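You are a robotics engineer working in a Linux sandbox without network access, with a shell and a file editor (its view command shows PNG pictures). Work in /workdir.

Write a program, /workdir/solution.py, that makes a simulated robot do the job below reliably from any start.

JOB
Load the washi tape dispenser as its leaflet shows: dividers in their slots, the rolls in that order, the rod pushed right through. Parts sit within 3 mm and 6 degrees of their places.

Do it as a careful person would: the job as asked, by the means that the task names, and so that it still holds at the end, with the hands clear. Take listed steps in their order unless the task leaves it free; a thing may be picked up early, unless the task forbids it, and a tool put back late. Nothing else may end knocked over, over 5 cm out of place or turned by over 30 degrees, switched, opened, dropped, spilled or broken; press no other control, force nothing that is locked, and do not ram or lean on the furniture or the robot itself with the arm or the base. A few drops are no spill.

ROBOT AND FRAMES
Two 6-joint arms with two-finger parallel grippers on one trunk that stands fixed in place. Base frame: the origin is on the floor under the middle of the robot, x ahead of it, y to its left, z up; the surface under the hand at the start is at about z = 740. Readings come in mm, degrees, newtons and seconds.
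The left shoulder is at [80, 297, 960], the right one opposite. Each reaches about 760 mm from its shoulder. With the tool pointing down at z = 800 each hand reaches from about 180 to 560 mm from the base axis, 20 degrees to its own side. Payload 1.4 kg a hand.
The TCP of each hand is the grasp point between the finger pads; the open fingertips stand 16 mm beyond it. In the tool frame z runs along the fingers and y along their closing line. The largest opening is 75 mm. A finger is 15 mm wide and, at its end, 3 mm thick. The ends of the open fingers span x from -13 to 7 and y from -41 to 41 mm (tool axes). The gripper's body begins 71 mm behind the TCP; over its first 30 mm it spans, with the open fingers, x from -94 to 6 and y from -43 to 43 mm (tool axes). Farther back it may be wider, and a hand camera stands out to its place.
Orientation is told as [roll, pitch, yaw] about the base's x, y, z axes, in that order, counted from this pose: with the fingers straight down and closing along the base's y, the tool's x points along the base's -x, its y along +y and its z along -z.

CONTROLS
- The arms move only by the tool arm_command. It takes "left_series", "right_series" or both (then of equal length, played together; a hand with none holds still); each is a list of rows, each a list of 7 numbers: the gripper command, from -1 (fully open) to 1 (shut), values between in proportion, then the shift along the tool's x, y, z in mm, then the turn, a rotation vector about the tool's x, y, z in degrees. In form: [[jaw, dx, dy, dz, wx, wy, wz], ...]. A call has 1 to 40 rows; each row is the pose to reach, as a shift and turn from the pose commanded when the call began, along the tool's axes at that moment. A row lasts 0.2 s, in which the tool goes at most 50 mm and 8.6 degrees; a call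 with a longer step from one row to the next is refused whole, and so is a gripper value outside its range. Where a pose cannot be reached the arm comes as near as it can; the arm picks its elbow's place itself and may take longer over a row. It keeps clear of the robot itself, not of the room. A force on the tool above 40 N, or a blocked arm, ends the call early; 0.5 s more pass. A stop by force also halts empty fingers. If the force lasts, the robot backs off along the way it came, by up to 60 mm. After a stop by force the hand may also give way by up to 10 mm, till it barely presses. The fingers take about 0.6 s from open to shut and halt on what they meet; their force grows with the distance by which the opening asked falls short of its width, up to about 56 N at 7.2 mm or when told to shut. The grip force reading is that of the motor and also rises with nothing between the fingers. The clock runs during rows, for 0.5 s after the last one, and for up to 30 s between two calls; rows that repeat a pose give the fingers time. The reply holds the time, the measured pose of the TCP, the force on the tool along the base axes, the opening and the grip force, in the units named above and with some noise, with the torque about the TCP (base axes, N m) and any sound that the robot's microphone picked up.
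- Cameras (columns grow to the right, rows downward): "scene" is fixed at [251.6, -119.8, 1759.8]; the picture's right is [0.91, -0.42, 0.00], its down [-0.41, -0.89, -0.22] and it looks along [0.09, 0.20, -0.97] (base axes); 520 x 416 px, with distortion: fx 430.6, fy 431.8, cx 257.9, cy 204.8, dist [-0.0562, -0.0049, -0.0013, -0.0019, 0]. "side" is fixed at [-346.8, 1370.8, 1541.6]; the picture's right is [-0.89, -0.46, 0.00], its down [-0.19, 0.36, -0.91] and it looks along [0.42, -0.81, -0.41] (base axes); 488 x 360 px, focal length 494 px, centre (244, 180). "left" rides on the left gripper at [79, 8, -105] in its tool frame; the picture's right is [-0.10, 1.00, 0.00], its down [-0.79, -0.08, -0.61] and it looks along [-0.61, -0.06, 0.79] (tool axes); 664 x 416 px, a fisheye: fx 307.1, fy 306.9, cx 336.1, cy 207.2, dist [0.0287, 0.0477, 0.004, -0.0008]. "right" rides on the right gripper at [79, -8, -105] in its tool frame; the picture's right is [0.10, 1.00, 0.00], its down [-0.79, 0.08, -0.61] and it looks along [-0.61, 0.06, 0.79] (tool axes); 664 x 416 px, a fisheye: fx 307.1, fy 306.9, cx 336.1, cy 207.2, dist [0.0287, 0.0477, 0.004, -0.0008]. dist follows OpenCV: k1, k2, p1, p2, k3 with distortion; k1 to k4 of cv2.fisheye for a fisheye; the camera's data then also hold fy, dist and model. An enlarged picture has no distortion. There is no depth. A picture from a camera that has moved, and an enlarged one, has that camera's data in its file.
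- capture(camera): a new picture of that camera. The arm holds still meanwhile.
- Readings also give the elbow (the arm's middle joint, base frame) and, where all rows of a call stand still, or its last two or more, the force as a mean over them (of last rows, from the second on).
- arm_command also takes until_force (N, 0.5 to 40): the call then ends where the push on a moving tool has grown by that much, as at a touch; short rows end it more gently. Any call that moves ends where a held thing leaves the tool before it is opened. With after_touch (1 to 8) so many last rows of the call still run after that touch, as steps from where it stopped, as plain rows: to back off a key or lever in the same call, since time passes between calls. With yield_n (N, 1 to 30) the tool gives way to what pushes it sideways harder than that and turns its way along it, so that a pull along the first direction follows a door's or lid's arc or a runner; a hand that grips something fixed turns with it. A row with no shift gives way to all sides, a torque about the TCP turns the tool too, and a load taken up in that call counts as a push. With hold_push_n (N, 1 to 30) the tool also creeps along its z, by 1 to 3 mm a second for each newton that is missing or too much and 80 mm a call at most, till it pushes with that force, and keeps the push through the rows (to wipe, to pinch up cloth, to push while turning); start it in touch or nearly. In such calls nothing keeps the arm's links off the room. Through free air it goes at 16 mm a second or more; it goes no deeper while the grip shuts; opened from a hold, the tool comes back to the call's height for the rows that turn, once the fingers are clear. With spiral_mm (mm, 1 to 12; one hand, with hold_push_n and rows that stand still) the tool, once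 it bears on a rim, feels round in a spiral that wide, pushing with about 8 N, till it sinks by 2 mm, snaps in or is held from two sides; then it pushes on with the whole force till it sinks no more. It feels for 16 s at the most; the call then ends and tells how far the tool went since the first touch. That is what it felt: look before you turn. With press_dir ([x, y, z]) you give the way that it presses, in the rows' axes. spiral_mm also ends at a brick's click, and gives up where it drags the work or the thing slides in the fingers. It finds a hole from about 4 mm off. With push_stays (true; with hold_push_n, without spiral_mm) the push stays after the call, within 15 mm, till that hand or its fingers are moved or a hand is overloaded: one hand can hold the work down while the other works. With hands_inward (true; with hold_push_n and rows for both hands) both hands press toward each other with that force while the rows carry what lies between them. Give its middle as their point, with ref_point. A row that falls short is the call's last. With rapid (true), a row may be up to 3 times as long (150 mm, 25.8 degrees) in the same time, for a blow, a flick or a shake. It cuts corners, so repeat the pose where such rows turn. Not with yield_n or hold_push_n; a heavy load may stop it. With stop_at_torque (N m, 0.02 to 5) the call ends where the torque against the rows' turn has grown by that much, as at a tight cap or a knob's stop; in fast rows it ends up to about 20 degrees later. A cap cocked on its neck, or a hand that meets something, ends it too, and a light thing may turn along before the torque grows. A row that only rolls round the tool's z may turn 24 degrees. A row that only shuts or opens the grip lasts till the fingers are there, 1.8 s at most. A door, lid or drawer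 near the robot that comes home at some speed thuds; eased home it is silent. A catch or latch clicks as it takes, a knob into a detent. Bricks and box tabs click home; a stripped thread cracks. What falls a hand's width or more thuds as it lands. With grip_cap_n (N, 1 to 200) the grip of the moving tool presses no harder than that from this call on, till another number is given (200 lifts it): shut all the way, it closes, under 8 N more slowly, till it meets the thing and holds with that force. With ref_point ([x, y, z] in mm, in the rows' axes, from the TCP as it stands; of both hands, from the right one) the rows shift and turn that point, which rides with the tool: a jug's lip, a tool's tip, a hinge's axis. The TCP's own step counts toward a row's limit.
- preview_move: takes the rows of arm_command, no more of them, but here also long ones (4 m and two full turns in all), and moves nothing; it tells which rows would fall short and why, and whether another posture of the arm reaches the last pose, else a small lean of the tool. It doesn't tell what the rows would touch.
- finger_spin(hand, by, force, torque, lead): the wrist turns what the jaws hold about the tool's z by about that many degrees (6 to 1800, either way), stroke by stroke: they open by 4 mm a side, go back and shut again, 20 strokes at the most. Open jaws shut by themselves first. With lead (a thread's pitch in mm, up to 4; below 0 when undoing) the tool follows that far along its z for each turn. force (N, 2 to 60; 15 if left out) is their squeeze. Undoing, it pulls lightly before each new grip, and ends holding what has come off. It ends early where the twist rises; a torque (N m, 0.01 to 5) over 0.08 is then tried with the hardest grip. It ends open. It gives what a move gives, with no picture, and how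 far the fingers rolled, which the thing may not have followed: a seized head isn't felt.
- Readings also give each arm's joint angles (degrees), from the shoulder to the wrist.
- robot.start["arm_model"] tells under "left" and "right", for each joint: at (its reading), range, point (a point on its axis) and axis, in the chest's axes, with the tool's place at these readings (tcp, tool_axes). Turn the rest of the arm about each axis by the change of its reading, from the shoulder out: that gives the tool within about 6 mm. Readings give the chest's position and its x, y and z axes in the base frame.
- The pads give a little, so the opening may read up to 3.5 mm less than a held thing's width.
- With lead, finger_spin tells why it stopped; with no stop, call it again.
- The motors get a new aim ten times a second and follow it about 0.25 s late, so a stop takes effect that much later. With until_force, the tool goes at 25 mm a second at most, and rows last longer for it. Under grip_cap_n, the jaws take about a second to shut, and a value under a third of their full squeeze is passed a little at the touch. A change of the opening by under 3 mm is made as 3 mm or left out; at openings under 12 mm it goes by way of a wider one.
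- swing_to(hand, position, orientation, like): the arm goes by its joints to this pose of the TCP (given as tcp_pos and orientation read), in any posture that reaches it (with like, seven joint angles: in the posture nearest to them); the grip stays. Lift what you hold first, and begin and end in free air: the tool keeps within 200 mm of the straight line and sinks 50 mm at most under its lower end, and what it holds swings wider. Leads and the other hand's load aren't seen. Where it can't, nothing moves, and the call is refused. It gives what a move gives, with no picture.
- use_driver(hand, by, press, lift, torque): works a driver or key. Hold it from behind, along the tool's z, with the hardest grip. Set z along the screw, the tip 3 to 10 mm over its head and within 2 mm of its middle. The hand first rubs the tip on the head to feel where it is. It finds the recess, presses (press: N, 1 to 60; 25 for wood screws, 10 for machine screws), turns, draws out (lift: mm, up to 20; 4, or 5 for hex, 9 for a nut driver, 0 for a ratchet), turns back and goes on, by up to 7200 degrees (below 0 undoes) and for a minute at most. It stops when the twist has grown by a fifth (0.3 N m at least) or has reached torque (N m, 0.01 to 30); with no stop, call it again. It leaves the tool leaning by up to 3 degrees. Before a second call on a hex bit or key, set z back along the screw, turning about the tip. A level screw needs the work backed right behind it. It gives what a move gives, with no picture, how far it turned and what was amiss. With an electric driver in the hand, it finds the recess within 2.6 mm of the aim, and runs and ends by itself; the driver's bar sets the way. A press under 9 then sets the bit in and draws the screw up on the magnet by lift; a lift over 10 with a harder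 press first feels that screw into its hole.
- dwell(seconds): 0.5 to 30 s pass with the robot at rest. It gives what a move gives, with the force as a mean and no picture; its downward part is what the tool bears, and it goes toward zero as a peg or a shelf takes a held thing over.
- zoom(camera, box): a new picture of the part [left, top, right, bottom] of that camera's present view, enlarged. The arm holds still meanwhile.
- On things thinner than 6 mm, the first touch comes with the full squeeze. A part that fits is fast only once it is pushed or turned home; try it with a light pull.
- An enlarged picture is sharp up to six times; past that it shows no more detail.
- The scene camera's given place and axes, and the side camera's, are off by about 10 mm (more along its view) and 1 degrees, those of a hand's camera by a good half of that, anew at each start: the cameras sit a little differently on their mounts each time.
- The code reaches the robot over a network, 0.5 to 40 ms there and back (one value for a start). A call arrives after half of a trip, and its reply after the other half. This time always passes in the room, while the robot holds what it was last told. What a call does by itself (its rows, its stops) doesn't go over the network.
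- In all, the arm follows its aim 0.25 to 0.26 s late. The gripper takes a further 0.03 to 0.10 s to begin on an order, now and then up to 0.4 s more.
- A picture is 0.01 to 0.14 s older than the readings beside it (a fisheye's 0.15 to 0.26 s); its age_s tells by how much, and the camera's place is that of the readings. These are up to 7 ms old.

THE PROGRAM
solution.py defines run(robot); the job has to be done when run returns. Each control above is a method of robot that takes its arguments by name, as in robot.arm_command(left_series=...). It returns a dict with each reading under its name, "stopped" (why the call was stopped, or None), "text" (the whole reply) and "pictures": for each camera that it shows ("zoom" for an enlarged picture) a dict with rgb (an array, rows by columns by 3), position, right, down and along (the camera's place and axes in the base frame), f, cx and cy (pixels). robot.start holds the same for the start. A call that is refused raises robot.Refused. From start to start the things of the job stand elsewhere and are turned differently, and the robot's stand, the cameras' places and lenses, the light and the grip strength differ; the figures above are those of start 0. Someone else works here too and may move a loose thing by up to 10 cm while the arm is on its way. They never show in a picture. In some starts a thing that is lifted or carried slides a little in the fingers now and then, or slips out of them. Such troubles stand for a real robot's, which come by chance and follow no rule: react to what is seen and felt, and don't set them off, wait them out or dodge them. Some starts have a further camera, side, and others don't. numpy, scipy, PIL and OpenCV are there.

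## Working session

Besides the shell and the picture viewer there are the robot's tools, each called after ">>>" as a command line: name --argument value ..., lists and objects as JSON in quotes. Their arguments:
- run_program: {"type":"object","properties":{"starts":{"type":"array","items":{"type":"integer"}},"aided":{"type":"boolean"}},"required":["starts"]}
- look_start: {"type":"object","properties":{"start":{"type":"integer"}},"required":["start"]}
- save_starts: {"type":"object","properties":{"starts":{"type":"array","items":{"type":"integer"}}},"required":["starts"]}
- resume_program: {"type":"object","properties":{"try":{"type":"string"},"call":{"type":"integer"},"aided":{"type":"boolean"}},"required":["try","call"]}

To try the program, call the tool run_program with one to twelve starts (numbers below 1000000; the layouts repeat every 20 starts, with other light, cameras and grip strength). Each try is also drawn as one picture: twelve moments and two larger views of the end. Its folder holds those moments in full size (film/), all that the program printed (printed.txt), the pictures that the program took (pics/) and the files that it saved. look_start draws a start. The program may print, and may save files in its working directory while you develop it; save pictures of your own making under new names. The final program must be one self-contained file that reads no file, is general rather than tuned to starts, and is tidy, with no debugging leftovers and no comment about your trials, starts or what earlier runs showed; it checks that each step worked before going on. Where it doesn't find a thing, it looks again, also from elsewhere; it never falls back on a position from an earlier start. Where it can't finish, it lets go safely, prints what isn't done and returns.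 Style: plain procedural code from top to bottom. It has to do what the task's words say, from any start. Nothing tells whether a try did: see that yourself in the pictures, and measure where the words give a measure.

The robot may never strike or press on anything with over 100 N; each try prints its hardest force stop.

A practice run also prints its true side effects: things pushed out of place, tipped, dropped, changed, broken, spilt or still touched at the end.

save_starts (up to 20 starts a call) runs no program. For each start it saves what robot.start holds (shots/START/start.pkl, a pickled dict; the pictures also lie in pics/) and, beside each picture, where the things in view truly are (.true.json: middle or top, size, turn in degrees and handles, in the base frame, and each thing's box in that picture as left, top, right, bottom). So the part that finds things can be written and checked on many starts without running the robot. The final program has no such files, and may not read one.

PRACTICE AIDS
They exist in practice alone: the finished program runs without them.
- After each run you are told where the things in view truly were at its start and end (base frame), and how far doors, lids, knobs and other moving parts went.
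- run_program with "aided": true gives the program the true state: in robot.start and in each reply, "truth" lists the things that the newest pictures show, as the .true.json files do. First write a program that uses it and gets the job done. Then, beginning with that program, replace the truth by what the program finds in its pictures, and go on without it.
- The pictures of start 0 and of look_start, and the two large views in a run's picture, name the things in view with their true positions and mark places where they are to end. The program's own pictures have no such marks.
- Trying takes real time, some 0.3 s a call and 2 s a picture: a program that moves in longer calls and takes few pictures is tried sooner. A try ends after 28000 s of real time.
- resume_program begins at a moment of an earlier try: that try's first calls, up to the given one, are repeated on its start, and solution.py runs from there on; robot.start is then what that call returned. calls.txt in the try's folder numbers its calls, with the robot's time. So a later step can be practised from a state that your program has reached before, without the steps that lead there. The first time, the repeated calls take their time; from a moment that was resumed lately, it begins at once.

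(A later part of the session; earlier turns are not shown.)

View /workdir/runs/019_start48/film.png

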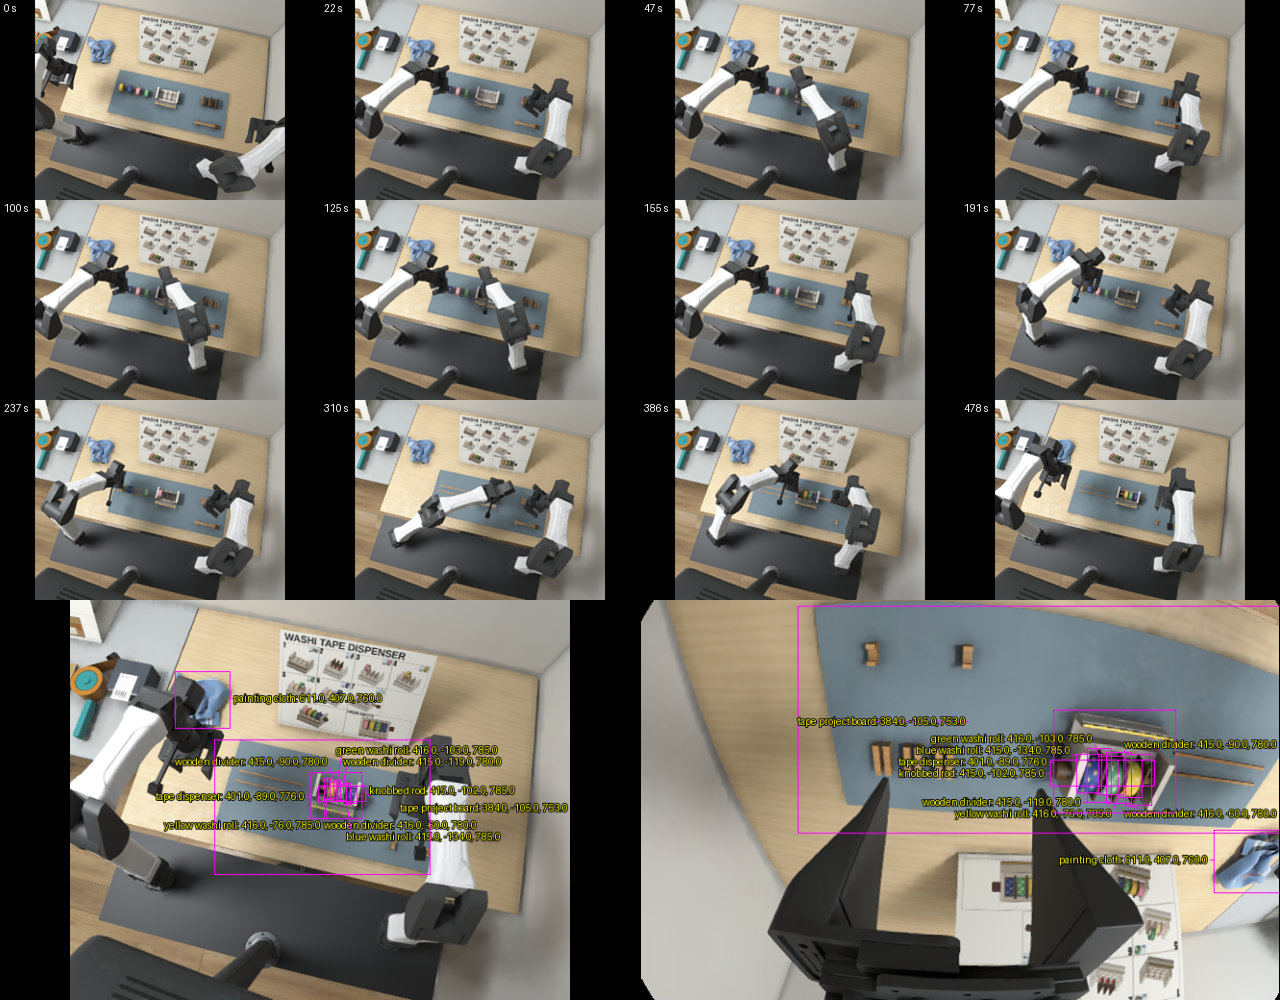

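```bash
cd /workdir; cat src/10_geometry.py src/20_fit.py
```

```text
"""Load the washi tape dispenser: dividers, rolls in the leaflet's order, then the rod.

The arm's readings are too coarse for the fits, so each part is steered by the hand
cameras: edge models of the dispenser, the parts and the fingers are fitted to
enlarged pictures. Lengths are in mm, angles in degrees, poses are 4 x 4 matrices.
"""
import itertools

import cv2
import numpy as np
from numpy.linalg import inv, norm
from scipy.spatial import ConvexHull
from scipy.spatial.transform import Rotation

HANDS = ("left", "right")
OTHER = {"left": "right", "right": "left"}
TOOL_DOWN = np.diag([-1.0, 1.0, -1.0])
BOARD_Z = 748.0

# The dispenser's frame lies on the board under the middle of the trough,
# x away from the cutter, y along the rod towards the blind hole.
PITCH = 28.65
AXIS_Z = 37.4
WALL_Y = 64.9
WALL_TOP = 56.0
SLOT_TOP = 26.0
SLOT_FLOOR = 8.0
ROD_LENGTH = 125.0

# Hue from, hue to, least saturation.
COLOURS = {"pink": (300, 365, 0.15), "yellow": (41, 64, 0.42), "green": (105, 172, 0.2), "blue": (217, 250, 0.36),
           "wood": (8, 39, 0.28), "board": (175, 217, 0.07), "printed blue": (205, 260, 0.17)}
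ROLL_COLOURS = ("blue", "green", "pink", "yellow")


class Trouble(Exception):
    """A step that could not be done."""


# ---------------------------------------------------------------- poses

def rotation(vector):
    return Rotation.from_rotvec(np.array(vector, float), degrees=True).as_matrix()


def rotvec(matrix):
    return Rotation.from_matrix(matrix).as_rotvec(degrees=True)


def frame(place=(0, 0, 0), axes=np.eye(3)):
    pose = np.eye(4)
    pose[:3, :3], pose[:3, 3] = axes, place
    return pose


def step(x=0.0, y=0.0, z=0.0, rx=0.0, ry=0.0, rz=0.0):
    return frame((x, y, z), rotation((rx, ry, rz)))


def twist(pose):
    """Shift and rotation vector of a pose: the inverse of step."""
    return np.r_[pose[:3, 3], rotvec(pose[:3, :3])]


def apply(pose, points):
    return np.asarray(points, float) @ pose[:3, :3].T + pose[:3, 3]


def shifted(pose, shift):
    return frame(pose[:3, 3] + shift, pose[:3, :3])


def tool_axes(yaw=0.0, lean_x=0.0, lean_y=0.0):
    """Fingers down, turned by yaw, then leaning to point towards +y and +x."""
    return rotation((0, -lean_x, 0)) @ rotation((lean_y, 0, 0)) @ rotation((0, 0, yaw)) @ TOOL_DOWN


# ---------------------------------------------------------------- edge models

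def new_shape():
    """Edge points with their directions, convex solids with their corners, and turned profiles of (radius, y)."""
    return {"points": np.zeros((0, 3)), "ways": np.zeros((0, 3)), "solids": [], "corners": [], "profiles": []}


def line_points(a, b, spacing):
    a, b = np.array(a, float), np.array(b, float)
    length = norm(b - a)
    count = max(2, int(length / spacing))
    along = np.linspace(0.9, length - 0.9, count) / length
    return a + along[:, None] * (b - a), np.tile((b - a) / length, (count, 1))


def add_edges(shape, points, ways):
    shape["points"] = np.vstack([shape["points"], points])
    shape["ways"] = np.vstack([shape["ways"], ways])


def add_path(shape, corners, spacing=2.5):
    for a, b in zip(corners, corners[1:]):
        add_edges(shape, *line_points(a, b, spacing))


def add_solid(shape, corners):
    planes = np.unique(ConvexHull(np.array(corners, float)).equations.round(4), axis=0)
    shape["solids"].append(planes + [0, 0, 0, 0.3])
    shape["corners"].extend(corners)


def box_corners(xs, ys, zs):
    return [(x, y, z) for x in xs for y in ys for z in zs]


def add_box(shape, xs, ys, zs, spacing=2.5, underside=True):
    for x, y in zip(np.repeat(xs, 2), np.tile(ys, 2)):
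        add_path(shape, [(x, y, zs[0]), (x, y, zs[1])], spacing)
    for z in zs if underside else zs[1:]:
        add_path(shape, [(xs[i], ys[j], z) for i, j in ((0, 0), (0, 1), (1, 1), (1, 0), (0, 0))], spacing)
    add_solid(shape, box_corners(xs, ys, zs))


def circle(radius, y, count, z=0.0):
    angles = np.arange(count) * 2 * np.pi / count
    return np.c_[radius * np.cos(angles), np.full(count, y), z + radius * np.sin(angles)]


def add_ring(shape, radius, y, count, z=0.0):
    add_edges(shape, circle(radius, y, count, z), np.cross(circle(1.0, 0.0, count), (0, 1, 0)))


def add_turned(shape, profile):
    shape["profiles"].append(np.array(profile, float))
    add_solid(shape, np.vstack([circle(radius, y, 16) for radius, y in profile]))


def dispenser_shape():
    shape = new_shape()
    add_box(shape, (-63.8, 35.7), (-64.8, 64.8), (0, 7.2), 4)
    add_box(shape, (-62.7, -55.9), (-62.6, 62.6), (7.2, 29.9), 4, False)
    add_box(shape, (-61.1, -57.4), (-62.6, 62.6), (29.9, 34), 4, False)
    add_solid(shape, box_corners((-12, 12), (-55, 55), (0, 14.1)))
    profile = [(0, 14.15), (10.1, 14.15), (22, SLOT_TOP), (28.35, SLOT_TOP)]
    beds = np.array([-55, -PITCH - 2.35, 2.35 - PITCH, -2.35, 2.35, PITCH - 2.35, PITCH + 2.35, 55]).reshape(4, 2)
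    for side in (-1, 1):
        add_box(shape, (-35.7, 35.7), (side * 55.1, side * 64.8), (7.2, 55.75), 2.5, False)
        add_solid(shape, box_corners((side * 28.35, side * 35.7), (-55, 55), (0, SLOT_TOP)))
        add_path(shape, [(side * 35.7, y, SLOT_TOP) for y in (-55, 55)], 4)
        for bed in beds:
            add_solid(shape, [(side * x, y, h) for x, z in profile[1:] for h in (0, z) for y in bed])
            for x, z in profile[1:3]:
                add_path(shape, [(side * x, y, z) for y in bed], 5)
        for y in beds.ravel()[1:-1]:
            add_path(shape, [(side * x, y, z) for x, z in profile])
    for y in (-64.8, -55.1, 55.1):
        add_ring(shape, 6.4, y, 20, AXIS_Z)
    return shape


def divider_shape():
    """The frame lies in the middle of the lower edge; the hole is nearer to the top."""
    shape = new_shape()
    add_box(shape, (-27.85, 27.85), (-1.88, 1.88), (0.15, 47.85), 1.3)
    for y in (-1.9, 1.9):
        add_ring(shape, 6.9, y, 24, 29.1)
    return shape


def roll_shape():
    shape = new_shape()
    add_turned(shape, [(23, -10), (23, 10)])
    for y in (-10, 10):
        add_ring(shape, 23, y, 80)
        add_ring(shape, 16.5, y, 30)
    return shape


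def rod_shape():
    """The frame lies where the shaft leaves the knob, y towards the tip."""
    shape = new_shape()
    add_turned(shape, [(0, -20), (10, -20), (11.41, -19.41), (12, -18), (12, -2), (11.41, -0.59), (10, 0), (0, 0)])
    add_turned(shape, [(6, 0), (6, 122), (4, 125), (0, 125)])
    add_ring(shape, 6, 0.1, 12)
    return shape


def hand_shape(width):
    """The fingers' outline as their own camera sees it, and the gripper's bulk."""
    shape = new_shape()
    for side in (-1, 1):
        outline = [(-63.2, 2.5, -50), (-8.3, 0, 16), (6, 0, 16), (6, 2.8, 16), (6, 7.45, -11.4), (6, 17.1, -35)]
        outline = [(x, side * (width / 2 + y), z) for x, y, z in outline]
        add_path(shape, outline, 1.5)
        for near, far in (((17, -9, 4), (-12, -33, 8.5)), ((-12, -33, 8.5), (-71, -82, 33))):
            add_solid(shape, [(x, side * (width / 2 + y), z) for z, back, thick in (near, far)
                              for x in (7, back) for y in (-0.8, thick)])
    add_solid(shape, box_corners((-94, 8), (-55, 55), (-110, -65)))
    add_solid(shape, box_corners((-76, -12), (-32, 32), (-200, -110)))
    return shape


DISPENSER, DIVIDER, ROLL, ROD = dispenser_shape(), divider_shape(), roll_shape(), rod_shape()


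# ---------------------------------------------------------------- fitting models to pictures

def camera_pose(picture):
    axes = np.column_stack([picture["right"], picture["down"], picture["along"]])
    return frame(picture["position"], Rotation.from_matrix(axes).as_matrix())


def project(lens, points):
    """Pixels of points given in the camera's frame; enlarged pictures have no distortion."""
    flat = points[..., :2] / np.maximum(points[..., 2:], 1.0)
    if lens.get("model") == "fisheye":
        radius = np.maximum(norm(flat, axis=-1, keepdims=True), 1e-9)
        angle = np.arctan(radius)
        flat = flat / radius * angle * (1 + sum(k * angle ** (2 * i + 2) for i, k in enumerate(lens["dist"])))
    return flat * (lens["f"], lens.get("fy", lens["f"])) + (lens["cx"], lens["cy"])


def make_view(picture, pose):
    """A picture prepared for edge fitting, taken by a camera at the given pose."""
    image = cv2.GaussianBlur(16 * np.sqrt(picture["rgb"].astype(np.float32) + 4), (0, 0), 0.9)
    grain = np.median(norm(cv2.Sobel(image, -1, 1, 0), axis=2)) / 8
    small = cv2.resize(image, None, fx=0.5, fy=0.5, interpolation=cv2.INTER_AREA)
    gx, gy = cv2.Sobel(small, -1, 1, 0) / 8, cv2.Sobel(small, -1, 0, 1) / 8
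    angles = np.arange(8) * np.pi / 8
    slopes = [norm(gx * np.cos(a) + gy * np.sin(a), axis=2).astype(np.float32) for a in angles]
    maps = []
    for k in range(8):
        edge = np.clip((slopes[k] - 2.5 * slopes[k - 4] - grain) / 9, 0, 1).astype(np.float32)
        maps.append(cv2.GaussianBlur(cv2.dilate(edge, np.ones((2, 2))), (0, 0), 1.0)[::2, ::2])
    return {"lens": picture, "pose": pose, "image": image, "least": max(1.6, 3 * grain), "maps": np.array(maps)}


def hidden(shape, pose, eye, points):
    """Which points lie behind or within the shape's solids, seen from the eye."""
    eye, points = apply(inv(pose), eye), apply(inv(pose), points)
    covered = np.zeros(len(points), bool)
    for planes in shape["solids"]:
        rate = (points - eye) @ planes[:, :3].T
        rate[rate == 0] = 1e-12
        cross = -(planes[:, :3] @ eye + planes[:, 3]) / rate
        covered |= np.where(rate < 0, cross, 0).max(1) < np.where(rate > 0, cross, 1).min(1).clip(max=1)
    return covered


def outline_of(profile, eye):
    """Points and directions of a turned profile's outline, seen from the eye: its flanks and its rims."""
    pieces, reach = [], np.hypot(eye[0], eye[2])
    for (radius, y0), (other, y1) in zip(profile, profile[1:]):
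        if radius == other < reach:
            for angle in np.arctan2(eye[2], eye[0]) + np.array([-1, 1]) * np.arccos(radius / reach):
                pieces.append(line_points(*[(radius * np.cos(angle), y, radius * np.sin(angle)) for y in (y0, y1)], 1.5))
    radial, slopes = circle(1.0, 0.0, 64), np.diff(profile, axis=0)
    for k, (radius, y) in enumerate(profile[1:-1]):
        before, after = (dy * (radial @ eye - radius) > dr * (eye[1] - y) for dr, dy in slopes[k:k + 2])
        pieces.append((circle(radius, y, 64)[before != after], np.cross(radial, (0, 1, 0))[before != after]))
    return pieces


def visible_edges(view, shape, pose, screens):
    """The shape's edge points, with their directions, that the view should show."""
    eye = view["pose"][:3, 3]
    pieces = [(shape["points"], shape["ways"])]
    for profile in shape["profiles"]:
        pieces += outline_of(profile, apply(inv(pose), eye))
    points, ways = map(np.vstack, zip(*pieces))
    placed = apply(pose, points)
    seen = ~hidden(shape, pose, eye, placed) if shape.get("opaque", True) else np.ones(len(points), bool)
    for other, other_pose in screens:
        seen &= ~hidden(other, other_pose, eye, placed)
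    local = apply(inv(view["pose"]), placed)
    pixels = project(view["lens"], local)
    seen &= (local[:, 2] > 20) & (pixels > 4).all(1) & (pixels < np.array(view["image"].shape[1::-1]) - 5).all(1)
    return points[seen], ways[seen]


def edge_pixels(view, pose, points, ways):
    """Pixels of edge points and the edges' normals in the picture."""
    to_camera = inv(view["pose"]) @ pose
    pixels = project(view["lens"], apply(to_camera, points))
    along = project(view["lens"], apply(to_camera, points + 0.1 * ways)) - pixels
    return pixels, along[:, ::-1] * (1, -1) / np.maximum(norm(along, axis=1, keepdims=True), 1e-9)


def nearest_edges(view, pixels, normals, reach):
    """How far along each normal the likeliest edge lies, and how strong it is (0 to 1)."""
    offsets = np.arange(-int(reach) - 3, int(reach) + 4, dtype=float)
    lines = []
    for aside in (-2, 0, 2):
        at = pixels[:, None] + offsets[:, None] * normals[:, None] + aside * normals[:, None, ::-1] * (1, -1)
        lines.append(cv2.remap(view["image"], at.astype(np.float32), None, cv2.INTER_LINEAR,
                               borderMode=cv2.BORDER_REPLICATE))
    profile = sum(lines) / 3
    slope = norm(profile[:, 2:] - profile[:, :-2], axis=2) / 2
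    slope -= 0.5 * norm(lines[2] - lines[0], axis=2)[:, 1:-1] / 4
    before, here, after = slope[:, :-2], slope[:, 1:-1], slope[:, 2:]
    places = offsets[2:-2] + np.clip((after - before) / (2 * (2 * here - before - after) + 1e-6), -0.5, 0.5)
    strength = np.where((here > before) & (here >= after) & (here > view["least"]), np.sqrt(np.clip(here / 14, 0, 1)), 0)
    best = (strength * np.exp(-(places / reach) ** 2)).argmax(1)
    rows = np.arange(len(best))
    return places[rows, best], strength[rows, best]


def relative_poses(sightings):
    return [inv(view["pose"]) @ pose for view, _, pose, _ in sightings]


def adjust(scene, state, spread, ties=lambda state: np.zeros(1)):
    """Draw models onto the nearest edges in the pictures.

    scene(state) lists the sightings as (view, shape, pose, screens). The state is
    expected within spread of zero, and ties(state) is to be zero as well.
    Gives the state, and each sighting's met and shown edges.
    """
    weights = 1 / np.array(spread, float) ** 2
    here = relative_poses(scene(state))
    nudges = 0.01 * np.eye(len(state))
    nudged = [relative_poses(scene(state + nudge)) for nudge in nudges]
    follows = [np.transpose([twist(inv(pose) @ moved[k]) / 0.01 for moved in nudged]) for k, pose in enumerate(here)]
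    strain = np.array([(ties(state + nudge) - ties(state)) / 0.01 for nudge in nudges])
    for reach in (10, 7, 5, 3, 2):
        matches = {}
        for k, (view, shape, pose, screens) in enumerate(scene(state)):
            points, ways = visible_edges(view, shape, pose, screens)
            if len(points) >= 12:
                pixels, normals = edge_pixels(view, pose, points, ways)
                offset, strength = nearest_edges(view, pixels, normals, reach)
                matches[k] = (view["lens"], points, normals, pixels + offset[:, None] * normals, strength)
        for _ in range(3):
            stiffness, pull = np.diag(weights) + strain @ strain.T, -weights * state - strain @ ties(state)
            to_camera, counts = relative_poses(scene(state)), np.zeros((len(here), 2))
            for k, (lens, points, normals, found, strength) in matches.items():
                local = apply(to_camera[k], points)
                miss = ((found - project(lens, local)) * normals).sum(1)
                slope = np.c_[normals, -(normals * local[:, :2]).sum(1) / local[:, 2]]
                slope = slope * lens["f"] / local[:, 2:] @ to_camera[k][:3, :3]
                jacobian = np.c_[slope, np.radians(np.cross(points, slope))] @ follows[k]
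                trust = 0.3 * strength / (1 + (miss / (0.4 * reach)) ** 2) ** 2
                stiffness += jacobian.T @ (trust[:, None] * jacobian)
                pull += jacobian.T @ (trust * miss)
                counts[k] = (strength * np.exp(-(miss / 1.5) ** 2)).sum(), len(points)
            state = state + np.linalg.solve(stiffness, pull)
    return state, counts


def share_of(counts):
    met, shown = np.sum(counts, axis=0)
    return met / (shown + 15)


def refine(views, shape, pose, guess, spread, screens):
    """Fit one model, starting at a pose. Gives its pose and the share of its edges that are met."""
    state, counts = adjust(lambda state: [(view, shape, guess @ step(*state), screens) for view in views],
                           twist(inv(guess) @ pose), spread)
    return guess @ step(*state), share_of(counts)


def best_shift(view, shape, pose, screens, span):
    """Slide the model across the picture by up to span mm. Gives the match and the pose."""
    points, ways = visible_edges(view, shape, pose, screens)
    if len(points) < 12:
        return 0.0, pose
    thin = len(points) // 250 + 1
    points, ways = points[::thin], ways[::thin]
    pixels, normals = edge_pixels(view, pose, points, ways)
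    sight = apply(inv(view["pose"]) @ pose, points).mean(0)
    cell = 4 * sight[2] / view["lens"]["f"]
    cells = int(min(60, np.ceil(span / cell)))
    maps = np.pad(view["maps"], ((0, 0), (cells, cells + 1), (cells, cells + 1)))
    bins = np.round(np.arctan2(normals[:, 1], normals[:, 0]) * 8 / np.pi).astype(int) % 8
    total = np.zeros((2 * cells + 1, 2 * cells + 1), np.float32)
    for k, (u, v) in zip(bins, np.round(pixels / 4).astype(int)):
        total += maps[k, v:v + 2 * cells + 1, u:u + 2 * cells + 1]
    v, u = np.unravel_index(total.argmax(), total.shape)
    aim = sight + cell * np.array([u - cells, v - cells, 0])
    swing = step(0, 0, 0, *np.degrees(np.cross(sight, aim) / norm(sight) / norm(aim)))
    return total.max() / (len(points) + 15 / thin), view["pose"] @ swing @ inv(view["pose"]) @ pose


def locate(views, shape, guess, spread, screens, trials, span, keep=4):
    """Slide each trial pose over the first view, refine the best ones, and give the winner."""
    slid = sorted((best_shift(views[0], shape, trial, screens, span) for trial in trials), key=lambda s: -s[0])
    starts = [guess] + [pose for _, pose in slid[:keep]]
    return max((refine(views, shape, pose, guess, spread, screens) for pose in starts), key=lambda fit: fit[1])


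def swings(view, pose, turns, scales):
    """Trial poses: turned about the line of sight and moved along it."""
    eye = view["pose"][:3, 3]
    sight = pose[:3, 3] - eye
    return [frame(eye + scale * sight, rotation(turn * sight / norm(sight)) @ pose[:3, :3])
            for turn in turns for scale in scales]
```

```bash
cd /workdir; cat src/30_arm.py src/40_survey.py
```

```text
# ---------------------------------------------------------------- the arms

JOINTS = [0, 1, 3, 4, 5, 6]
WRIST = (0, 0, -166)


def new_rig(robot):
    """All that the program knows while it runs."""
    rig = {"robot": robot, "readings": dict(robot.start), "arms": robot.start["arm_model"],
           "dispenser": frame(), "seated": [], "braced": False}
    for hand in HANDS:
        lens = robot.start["pictures"][hand]
        rig[hand] = {"lens": lens, "mount": inv(read_pose(rig, hand)) @ camera_pose(lens), "calibrated": False,
                     "gains": white_balance(lens["rgb"]), "jaw": -1.0, "error": np.zeros(6), "held": None}
    return rig


def call(rig, control, **arguments):
    try:
        reply = getattr(rig["robot"], control)(**arguments)
    except rig["robot"].Refused as refusal:
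        raise Trouble(f"the robot refused a call ({refusal})")
    rig["readings"].update(reply)
    return reply


def reading(rig, hand, name):
    return np.array(rig["readings"][hand + "_" + name], float)


def read_pose(rig, hand):
    axes = Rotation.from_euler("xyz", reading(rig, hand, "orientation"), degrees=True).as_matrix()
    return frame(reading(rig, hand, "tcp_pos"), axes @ TOOL_DOWN)


def tool_pose(rig, hand):
    """Where the tool truly is: the reading, corrected by what the camera last saw."""
    read, error = read_pose(rig, hand), rig[hand]["error"]
    return frame(read[:3, 3] + error[:3], rotation(error[3:]) @ read[:3, :3])


def gap(goal, pose):
    """Shift and turn from a pose to a goal, along the base axes."""
    return np.r_[goal[:3, 3] - pose[:3, 3], rotvec(goal[:3, :3] @ pose[:3, :3].T)]


def kinematics(rig, hand, angles):
    """The tool's pose at these joint angles, and its Jacobian (per degree)."""
    model = rig["arms"][hand]
    chain, axes, points = frame(rig["readings"]["chest position"]), [], []
    for joint, angle in zip(JOINTS, angles):
        axis, point = np.array(model["axis"][joint]), np.array(model["point"][joint])
        axes.append(chain[:3, :3] @ axis)
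        points.append(apply(chain, point))
        turn = rotation(axis * (angle - model["at"][joint]))
        chain = chain @ frame(point - turn @ point, turn)
    pose = chain @ frame(model["tcp"], np.array(model["tool_axes"]).T)
    return pose, np.vstack([np.radians(np.cross(axes, pose[:3, 3] - np.array(points))).T, np.transpose(axes)])


def leeway(rig, hand, goal):
    """Degrees that the tightest joint has left at this pose; below 0 where it can't be reached."""
    error = rig[hand]["error"]
    goal = frame(goal[:3, 3] - error[:3], rotation(-error[3:]) @ goal[:3, :3])
    low, high = np.array(rig["arms"][hand]["range"])[JOINTS].T
    angles, scale = np.array([20.0, 35, 85, 50, 90, 0]), np.array([1, 1, 1, 3, 3, 3])
    for _ in range(30):
        pose, jacobian = kinematics(rig, hand, angles)
        miss, jacobian = gap(goal, pose) * scale, jacobian * scale[:, None]
        if norm(miss) < 0.5:
            return min((angles - low).min(), (high - angles).min(), (angles[2] - 20) / 2)
        change = np.linalg.solve(jacobian.T @ jacobian + 0.02 * np.eye(6), jacobian.T @ miss)
        angles = angles + change * min(1, 25 / np.abs(change).max())
    return -10 - norm(miss)


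def play(rig, hand, changes, **options):
    """Run rows given as shifts and turns along the base axes."""
    axes = read_pose(rig, hand)[:3, :3]
    rows = [[rig[hand]["jaw"], *map(float, np.r_[change[:3] @ axes, change[3:] @ axes])] for change in changes]
    reply = call(rig, "arm_command", **{hand + "_series": rows}, **options)
    log("NOTE", hand, reply["stopped"], rig["readings"]["time_s"]) if reply["stopped"] else 0  #dev
    log("NOTE short", hand, rig["readings"]["time_s"], reply["text"][max(0, reply["text"].find("out of reach") - 40):][:170].replace("\n", " ")) if "out of reach" in reply["text"] else 0  #dev
    return reply


def move(rig, hand, goal, pace=30.0, **options):
    """Go straight to a pose, by at most pace mm a row."""
    change = gap(goal, tool_pose(rig, hand))
    count = int(min(38, max(1, np.ceil(norm(change[:3]) / pace), np.ceil(norm(change[3:]) / 7))))
    reply = play(rig, hand, [change * min(1, (i + 1) / count) for i in range(count + 1)], **options)
    if reply["stopped"] and not options:
        raise Trouble(reply["stopped"])


def lift(rig, hand, height, pace=20.0):
    move(rig, hand, shifted(tool_pose(rig, hand), (0, 0, height)), pace)


def travel(rig, hand, goal):
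    """Go to a pose by way of a height that clears everything on the board."""
    here = tool_pose(rig, hand)
    height = BOARD_Z + 125
    if here[2, 3] < height - 10 and norm((goal - here)[:2, 3]) > 15:
        lift(rig, hand, height - here[2, 3])
    move(rig, hand, shifted(goal, (0, 0, max(0, height - goal[2, 3]))), 35)
    if goal[2, 3] < height:
        move(rig, hand, goal)


def set_jaws(rig, hand, width, **options):
    rig[hand]["jaw"] = float(np.clip(1 - width / 37.5, -1, 1))
    play(rig, hand, [np.zeros(6)] * 3, **options)


def press(rig, hand, changes, force):
    """Run rows given in the dispenser's axes while pressing down with a steady force."""
    axes = rig["dispenser"][:3, :3]
    changes = [np.r_[axes @ change[:3], axes @ change[3:]] for change in changes]
    play(rig, hand, changes, hold_push_n=force, press_dir=[-float(value) for value in read_pose(rig, hand)[2, :3]])


def zigzag(change, count):
    """Rows that make a change, then its opposite, and come back."""
    phases = 2 * np.pi * np.arange(1, count + 1) / count
    return np.outer(2 / np.pi * np.arcsin(np.sin(phases)), change)


def ramp(change, count, rise):
    """Rows that make a change within the first rise of them, and keep it."""
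    return np.outer(np.minimum(1, np.arange(1, count + 1) / rise), change)


# ---------------------------------------------------------------- looking with a hand

def held_pose(rig, hand):
    return tool_pose(rig, hand) @ rig[hand]["grip"]


def in_dispenser(rig, pose):
    return twist(inv(rig["dispenser"]) @ pose)


def seated_screens(rig, but=None):
    return [(part["shape"], rig["dispenser"] @ part["place"]) for part in rig["seated"] if part is not but]


def screens_for(rig, part=None):
    """All known things that may hide a part, or else the dispenser."""
    screens = [(hand_shape(float(reading(rig, hand, "width"))), tool_pose(rig, hand)) for hand in HANDS]
    screens += [(rig[hand]["held"]["shape"], held_pose(rig, hand)) for hand in HANDS if rig[hand]["held"]]
    return screens + seated_screens(rig, part) + ([(DISPENSER, rig["dispenser"])] if part else [])


def look(rig, hand, points, margin):
    """An enlarged picture from a hand's camera that holds these points."""
    pose, lens = tool_pose(rig, hand) @ rig[hand]["mount"], rig[hand]["lens"]
    size = np.array(lens["rgb"].shape[1::-1])
    pixels = np.clip(project(lens, apply(inv(pose), points)), 0, size)
    half = np.clip(np.ptp(pixels, axis=0).max() / 2 + margin, 50, size.min() / 2 - 1)
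    middle = np.clip((pixels.min(0) + pixels.max(0)) / 2, half, size - half)
    box = [int(edge) for edge in (*(middle - half), *(middle + half))]
    return make_view(call(rig, "zoom", camera=hand, box=box)["pictures"]["zoom"], pose)


def calibrate_mount(rig, hand):
    """Find where the camera sits on the hand from the outline of the open fingers."""
    tool = tool_pose(rig, hand)
    fingers = dict(hand_shape(float(reading(rig, hand, "width"))), opaque=False)
    view = look(rig, hand, apply(tool, box_corners([5], (-50, 50), (16, -30))), 20)
    trials = swings(view, tool, [0], np.arange(0.88, 1.13, 0.02))
    found, share = locate([view], fingers, tool, (8, 8, 8, 0.5, 0.5, 0.5), [], trials, 16)
    log("mount", hand, share, twist(inv(tool) @ found))  #dev
    if share > 0.55:
        rig[hand].update(mount=inv(found) @ view["pose"], calibrated=True)


def dispenser_points(pose):
    return apply(pose, box_corners((-50, 36), (-65, 65), (10, WALL_TOP)))


def fit_dispenser(view, guess, screens, span):
    """The dispenser's pose in a view, within span mm of the guess, and how well it fits."""
    spread = (20, 20, 20, 6, 6, 6)
    if span <= 10:
        return locate([view], DISPENSER, guess, spread, screens, swings(view, guess, (-1.5, 0, 1.5), (0.98, 1, 1.02)), span, 2)
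    trials = swings(view, guess, range(-8, 9, 2), (0.92, 0.96, 1, 1.04, 1.08))
    pose, _ = locate([view], DISPENSER, guess, spread, screens, trials, span)
    middle = apply(pose, (0, 0, 30))
    tilts = [frame(middle) @ step(rx=rx, ry=ry) @ frame(-middle) @ pose for rx in (-4, 0, 4) for ry in (-4, 0, 4)]
    return locate([view], DISPENSER, pose, spread, screens, tilts, 8, 3)


def watch(rig, hand, span, points=np.zeros((0, 3))):
    """A view of the dispenser and of these points, with the hand's pose and the view's corrected by it."""
    known = rig["dispenser"]
    for span in (span, 40):
        view = look(rig, hand, np.vstack([dispenser_points(known), points]), 25 if span > 10 else 5)
        found, share = fit_dispenser(view, known, screens_for(rig), span)
        view["share"] = share  #dev
        pose = known @ inv(found) @ view["pose"]
        error = gap(pose @ inv(rig[hand]["mount"]), read_pose(rig, hand))
        log("   watch", hand, share, twist(inv(known) @ found).round(1), "err", error.round(1)) if share < 0.5 or span > 10 or norm(found[:3, 3] - known[:3, 3]) > 3 else 0  #dev
        if share > 0.42 and norm(error[:3]) < 45 and norm(error[3:]) < 20:
            view["pose"], rig[hand]["error"] = pose, error
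            return view
        draw(view, [(DISPENSER, found)], "nodisp")  #dev
    raise Trouble("the dispenser is not where it was")


def outward(hand):
    return 1 if hand == "left" else -1


def take_post(rig, hand):
    """Put a hand where its camera sees the dispenser from the side."""
    side = outward(hand)
    if not rig[hand]["held"]:
        rig[hand]["jaw"] = -1.0
    travel(rig, hand, rig["dispenser"] @ frame((-40, side * 232, 190), tool_axes(-70 * side, 10, -32 * side)))
    watch(rig, hand, 40)


# ---------------------------------------------------------------- finding things by their colours

def white_balance(rgb):
    """Gains that make the gripper's body, at the foot of a hand's picture, grey."""
    rows, columns = rgb.shape[:2]
    body = rgb[int(0.89 * rows):int(0.975 * rows), int(0.36 * columns):int(0.65 * columns)].reshape(-1, 3) + 1.0
    tint = body[body.sum(1) <= np.percentile(body.sum(1), 70)].mean(0)
    return tint.mean() / tint


def colour_masks(rgb, gains):
    balanced = cv2.GaussianBlur((rgb * gains / 255).astype(np.float32), (0, 0), 0.8)
    hue, saturation, value = cv2.split(cv2.cvtColor(balanced, cv2.COLOR_RGB2HSV))
    masks = {name: ((hue - low) % 360 < high - low) & (saturation > least) & (value > 0.08)
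             for name, (low, high, least) in COLOURS.items()}
    bright = np.median(value[masks["board"]]) if masks["board"].any() else 0.5
    masks["dark wood"] = masks["wood"] & (value < 0.8 * bright)
    masks["pale"] = ~masks["board"] & (saturation < 0.24) & (value > 0.6 * bright)
    masks["paper"] = (saturation < 0.15) & (value > 0.3)
    return masks


def blobs(mask, closing, opening):
    """The mask's patches as arrays of rows and columns, the largest first."""
    mask = cv2.morphologyEx(mask.astype(np.uint8), cv2.MORPH_CLOSE, np.ones((closing, closing)))
    count, labels, stats, _ = cv2.connectedComponentsWithStats(cv2.morphologyEx(mask, cv2.MORPH_OPEN, np.ones((opening, opening))))
    largest = 1 + np.argsort(-stats[1:, cv2.CC_STAT_AREA])[:8]
    return [np.argwhere(labels == label) for label in largest]


def hull_mask(points, size):
    outline = cv2.convexHull(np.clip(points, -5000, 5000).astype(np.int32))
    return cv2.fillConvexPoly(np.zeros(size, np.uint8), outline, 1) > 0


def map_board(rig, hand, height):
    """A new picture laid onto a level plane over the board: its points and their colour masks."""
    picture = call(rig, "capture", camera=hand)["pictures"][hand]
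    xs, ys = np.meshgrid(np.arange(100, 760, 2.5), np.arange(-600, 600, 2.5), indexing="ij")
    grid = np.dstack([xs, ys, np.full_like(xs, BOARD_Z + height)])
    local = apply(inv(tool_pose(rig, hand) @ rig[hand]["mount"]), grid)
    pixels = np.where(local[..., 2:] > 20, project(picture, local), -9).astype(np.float32)
    flat = cv2.remap(picture["rgb"], pixels, None, cv2.INTER_LINEAR)
    masks = colour_masks(flat, rig[hand]["gains"])
    pieces = blobs(masks["board"], 1, 7)
    pieces = [piece[:, ::-1] for piece in pieces if len(piece) > len(pieces[0]) / 5]
    masks["on board"] = hull_mask(np.vstack(pieces), xs.shape) if pieces else np.ones(xs.shape, bool)
    save_map(flat, masks, picture)  #dev
    return grid, masks


def square_up(rig):
    """Shift and turn the dispenser's pose till both wrists lie where their joints say."""
    read, seen = (np.array([apply(pose(rig, hand), WRIST) for hand in HANDS]) * (1, 1, 0) for pose in (read_pose, tool_pose))
    yaw = np.degrees(np.cross(seen[0] - seen[1], read[0] - read[1])[2] / norm(read[0] - read[1]) ** 2)
    change = frame(read.mean(0)) @ step(rz=yaw) @ frame(-seen.mean(0))
    rig["dispenser"] = change @ rig["dispenser"]
    for hand in HANDS:
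        rig[hand]["error"] = gap(change @ tool_pose(rig, hand), read_pose(rig, hand))
    log("NOTE dispenser" if norm(twist(change)[5]) > 1.2 else "squared", twist(rig["dispenser"]).round(1), rig["left"]["error"].round(1), rig["right"]["error"].round(1))  #dev


def pale_patches(rig, hand):
    """Middles of the largest pale patches that a hand sees on the board."""
    grid, masks = map_board(rig, hand, 25)
    middles = [grid[tuple(patch.T)].mean(0) - (0, 0, 25) for patch in blobs(masks["pale"] & masks["on board"], 5, 9)]
    return [middle for middle in middles if middle[0] < 600 and abs(middle[1]) < 300][:2]


def spot_dispenser(rig, hand):
    """Go over to the pale patches on the board and try them for the dispenser. Gives whether it was found."""
    side, lookout = outward(hand), tool_pose(rig, hand)
    for rough in pale_patches(rig, hand):
        travel(rig, hand, frame((np.clip(rough[0] - 40, 290, 480), side * max(side * rough[1] + 90, 20), 960), tool_axes()))
        for middle in pale_patches(rig, hand)[:1]:
            view = look(rig, hand, dispenser_points(frame(middle)), 40)
            for yaw in (0, 16, -16, 32, -32):
                rig["dispenser"] = frame(middle) @ step(rz=yaw) @ step(14)
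                found, share = fit_dispenser(view, rig["dispenser"], screens_for(rig), 50)
                log("spot", hand, rough, middle, yaw, share, twist(found))  #dev
                if share > 0.52 and abs(found[2, 3] - BOARD_Z) < 35 and norm(twist(found)[3:5]) < 12:
                    draw(view, [(DISPENSER, found)], "spot")  #dev
                    rig["dispenser"] = step(*found[:2, 3], BOARD_Z, rz=twist(found)[5])
                    rig[hand]["error"] = gap(rig["dispenser"] @ inv(found) @ tool_pose(rig, hand), read_pose(rig, hand))
                    return True
    travel(rig, hand, lookout)
    return False


def sight_dispenser(rig):
    """Sight the dispenser from both sides. Gives whether it stands where it is thought to."""
    try:
        for hand in sorted(HANDS, key=lambda hand: abs(in_dispenser(rig, tool_pose(rig, hand))[1])):
            take_post(rig, hand)
    except Trouble:
        return False
    square_up(rig)
    return True


def find_dispenser(rig):
    """Look over the table from one pair of places after another."""
    for x, y, lean in ((280, 260, 0), (400, 240, 8), (330, 340, 10), (300, 240, 20)):
        for hand in HANDS:
            rig[hand]["error"] = np.zeros(6)
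            travel(rig, hand, frame((x, outward(hand) * y, 960), tool_axes(0, lean)))
            if not rig[hand]["calibrated"]:
                calibrate_mount(rig, hand)
        if all(rig[hand]["calibrated"] for hand in HANDS):
            if any(spot_dispenser(rig, hand) for hand in HANDS) and sight_dispenser(rig):
                return
    raise Trouble("the dispenser is not to be found")


def roll_colour(rig, hand, view, pose):
    masks = colour_masks(view["lens"]["rgb"], rig[hand]["gains"])
    inside = hull_mask(project(view["lens"], apply(inv(view["pose"]) @ pose, ROLL["corners"])), masks["pink"].shape)
    return max(ROLL_COLOURS, key=lambda colour: (masks[colour] & inside).sum())


def fit_standing(view, part, middle, screens, span):
    """The best fit of a part that stands on the board, turned any way, within span mm of a point."""
    eye, shape, slid = view["pose"][:3, 3], part["shape"], []
    for yaw in range(-part["turns"] // 2, part["turns"] // 2, part["yaw step"]):
        trial = frame(middle) @ step(rz=yaw) @ frame(-np.array(part["middle"]))
        match, pose = best_shift(view, shape, trial, screens, span)
        sight = pose[:3, 3] - eye
        slid.append((match, frame(eye + sight * (trial[2, 3] - eye[2]) / sight[2], trial[:3, :3])))
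    starts = [pose for _, pose in sorted(slid, key=lambda fit: -fit[0])[:4]]
    return max((refine([view], shape, pose, pose, (8, 8, 2, 0.3, 0.01, 8), screens) for pose in starts), key=lambda fit: fit[1])


def spot_part(rig, hand, part):
    """Try the patches of a part's colour outside the dispenser. Gives whether the part was found."""
    grid, masks = map_board(rig, hand, part["height"])
    eye = (tool_pose(rig, hand) @ rig[hand]["mount"])[:3, 3]
    rays = apply(rig["dispenser"], box_corners((-66, 38), (-68, 68), (0, 60))) - eye
    shadow = (eye + rays * (grid[0, 0, 2] - eye[2]) / rays[:, 2:] - grid[0, 0]) / 2.5
    near = cv2.dilate(masks["on board"].astype(np.uint8), np.ones((1 if part["colour"] == "wood" else 25,) * 2)) > 0
    fits = []
    for patch in blobs(masks[part["colour"]] & near & ~hull_mask(shadow[:, 1::-1], near.shape), 3, 2)[:3]:
        points = grid[tuple(patch.T)]
        middle = (points.min(0) + points.max(0)) / 2
        radius = norm(points - middle, axis=1).max()
        if 0.4 * part["radius"] < radius < part["radius"] + 70:
            span = max(12, radius - part["radius"] + 12)
            view = look(rig, hand, middle + np.array(box_corners(*[(-radius, radius)] * 2, (0,))), 15)
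            pose, share = fit_standing(view, part, middle, screens_for(rig, part), span)
            log("spot", part["name"], hand, radius, share, in_dispenser(rig, pose))  #dev
            draw(view, [(part["shape"], pose)], "spot", screens_for(rig, part))  #dev
            if share > 0.36 and (part["shape"] is not ROLL or roll_colour(rig, hand, view, pose) == part["colour"]):
                fits.append((share, pose))
    if fits:
        part["place"] = inv(rig["dispenser"]) @ max(fits, key=lambda fit: fit[0])[1]
    return bool(fits)


def find_part(rig, part):
    """Look for a loose part with one hand and then the other, from one place after another."""
    for x, y, z, lean in ((-65, 200, 205, 0), (0, 260, 205, 10), (-90, 120, 205, 0), (-60, 320, 190, 0)):
        for hand in (part["hand"], OTHER[part["hand"]]):
            take_post(rig, OTHER[hand])
            rig[hand]["jaw"] = -1.0
            lookout = rig["dispenser"] @ frame((x, outward(hand) * y, z), tool_axes(0, lean))
            travel(rig, hand, shifted(lookout, (max(0, 280 - lookout[0, 3]), 0, 0)))
            watch(rig, hand, 30)
            square_up(rig)
            if spot_part(rig, hand, part):
                return
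    raise Trouble("the " + part["name"] + " is not to be found")


def cover(pixels, middle, radius):
    """The share of a disc that these pixels fill."""
    return (norm(pixels - middle, axis=1) < radius).sum() / (np.pi * radius ** 2)


def drawn_order(masks):
    """The colours of the largest row of four drawn rolls that has a knob at one end, that end last."""
    masks, sheet = dict(masks, blue=masks["printed blue"]), cv2.blur(masks["paper"] * 1.0, (91, 91)) > 0.45
    patches = [[(len(patch), *patch.mean(0)) for patch in blobs(masks[colour] & sheet, 3, 2)] for colour in ROLL_COLOURS]
    wood, rows = np.argwhere(masks["wood"]), []
    for four in itertools.product(*patches):
        areas, points = np.array(four)[:, 0], np.array(four)[:, 1:]
        along, across = ((points - points.mean(0)) @ np.linalg.svd(points - points.mean(0))[2].T).T
        order, pitch = np.argsort(along), np.ptp(along) / 3
        if max(np.abs(np.diff(along[order]) - pitch).max(), np.abs(across).max()) > pitch / 4 or areas.min() < pitch ** 2 / 3:
            continue
        ends = points[order[[0, 3]]]
        knobs = [cover(wood, spot, 0.35 * pitch) for spot in ends + 0.42 * (ends - ends[::-1])]
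        log("row", [ROLL_COLOURS[k] for k in order], areas, pitch, np.array(knobs))  #dev
        if max(knobs) > max(0.25, 3 * min(knobs)):
            rows.append((areas.sum(), [ROLL_COLOURS[k] for k in (order if knobs[1] > knobs[0] else order[::-1])]))
    return max(rows)[1] if rows else None


def read_leaflet(rig):
    """The rolls' colours from the blind end to the knob, as the leaflet behind the board shows them."""
    for y, lean in ((-60, 45), (-160, 45), (40, 45), (-60, 35), (-260, 45), (140, 45)):
        hand = "right" if y < 0 else "left"
        take_post(rig, OTHER[hand])
        travel(rig, hand, rig["dispenser"] @ frame((-10, y, 190), tool_axes(0, lean)))
        rgb = call(rig, "capture", camera=hand)["pictures"][hand]["rgb"]
        order = drawn_order(colour_masks(rgb, rig[hand]["gains"]))
        log("NOTE order", order)  #dev
        if order:
            return order
    raise Trouble("the leaflet is not to be read")
```

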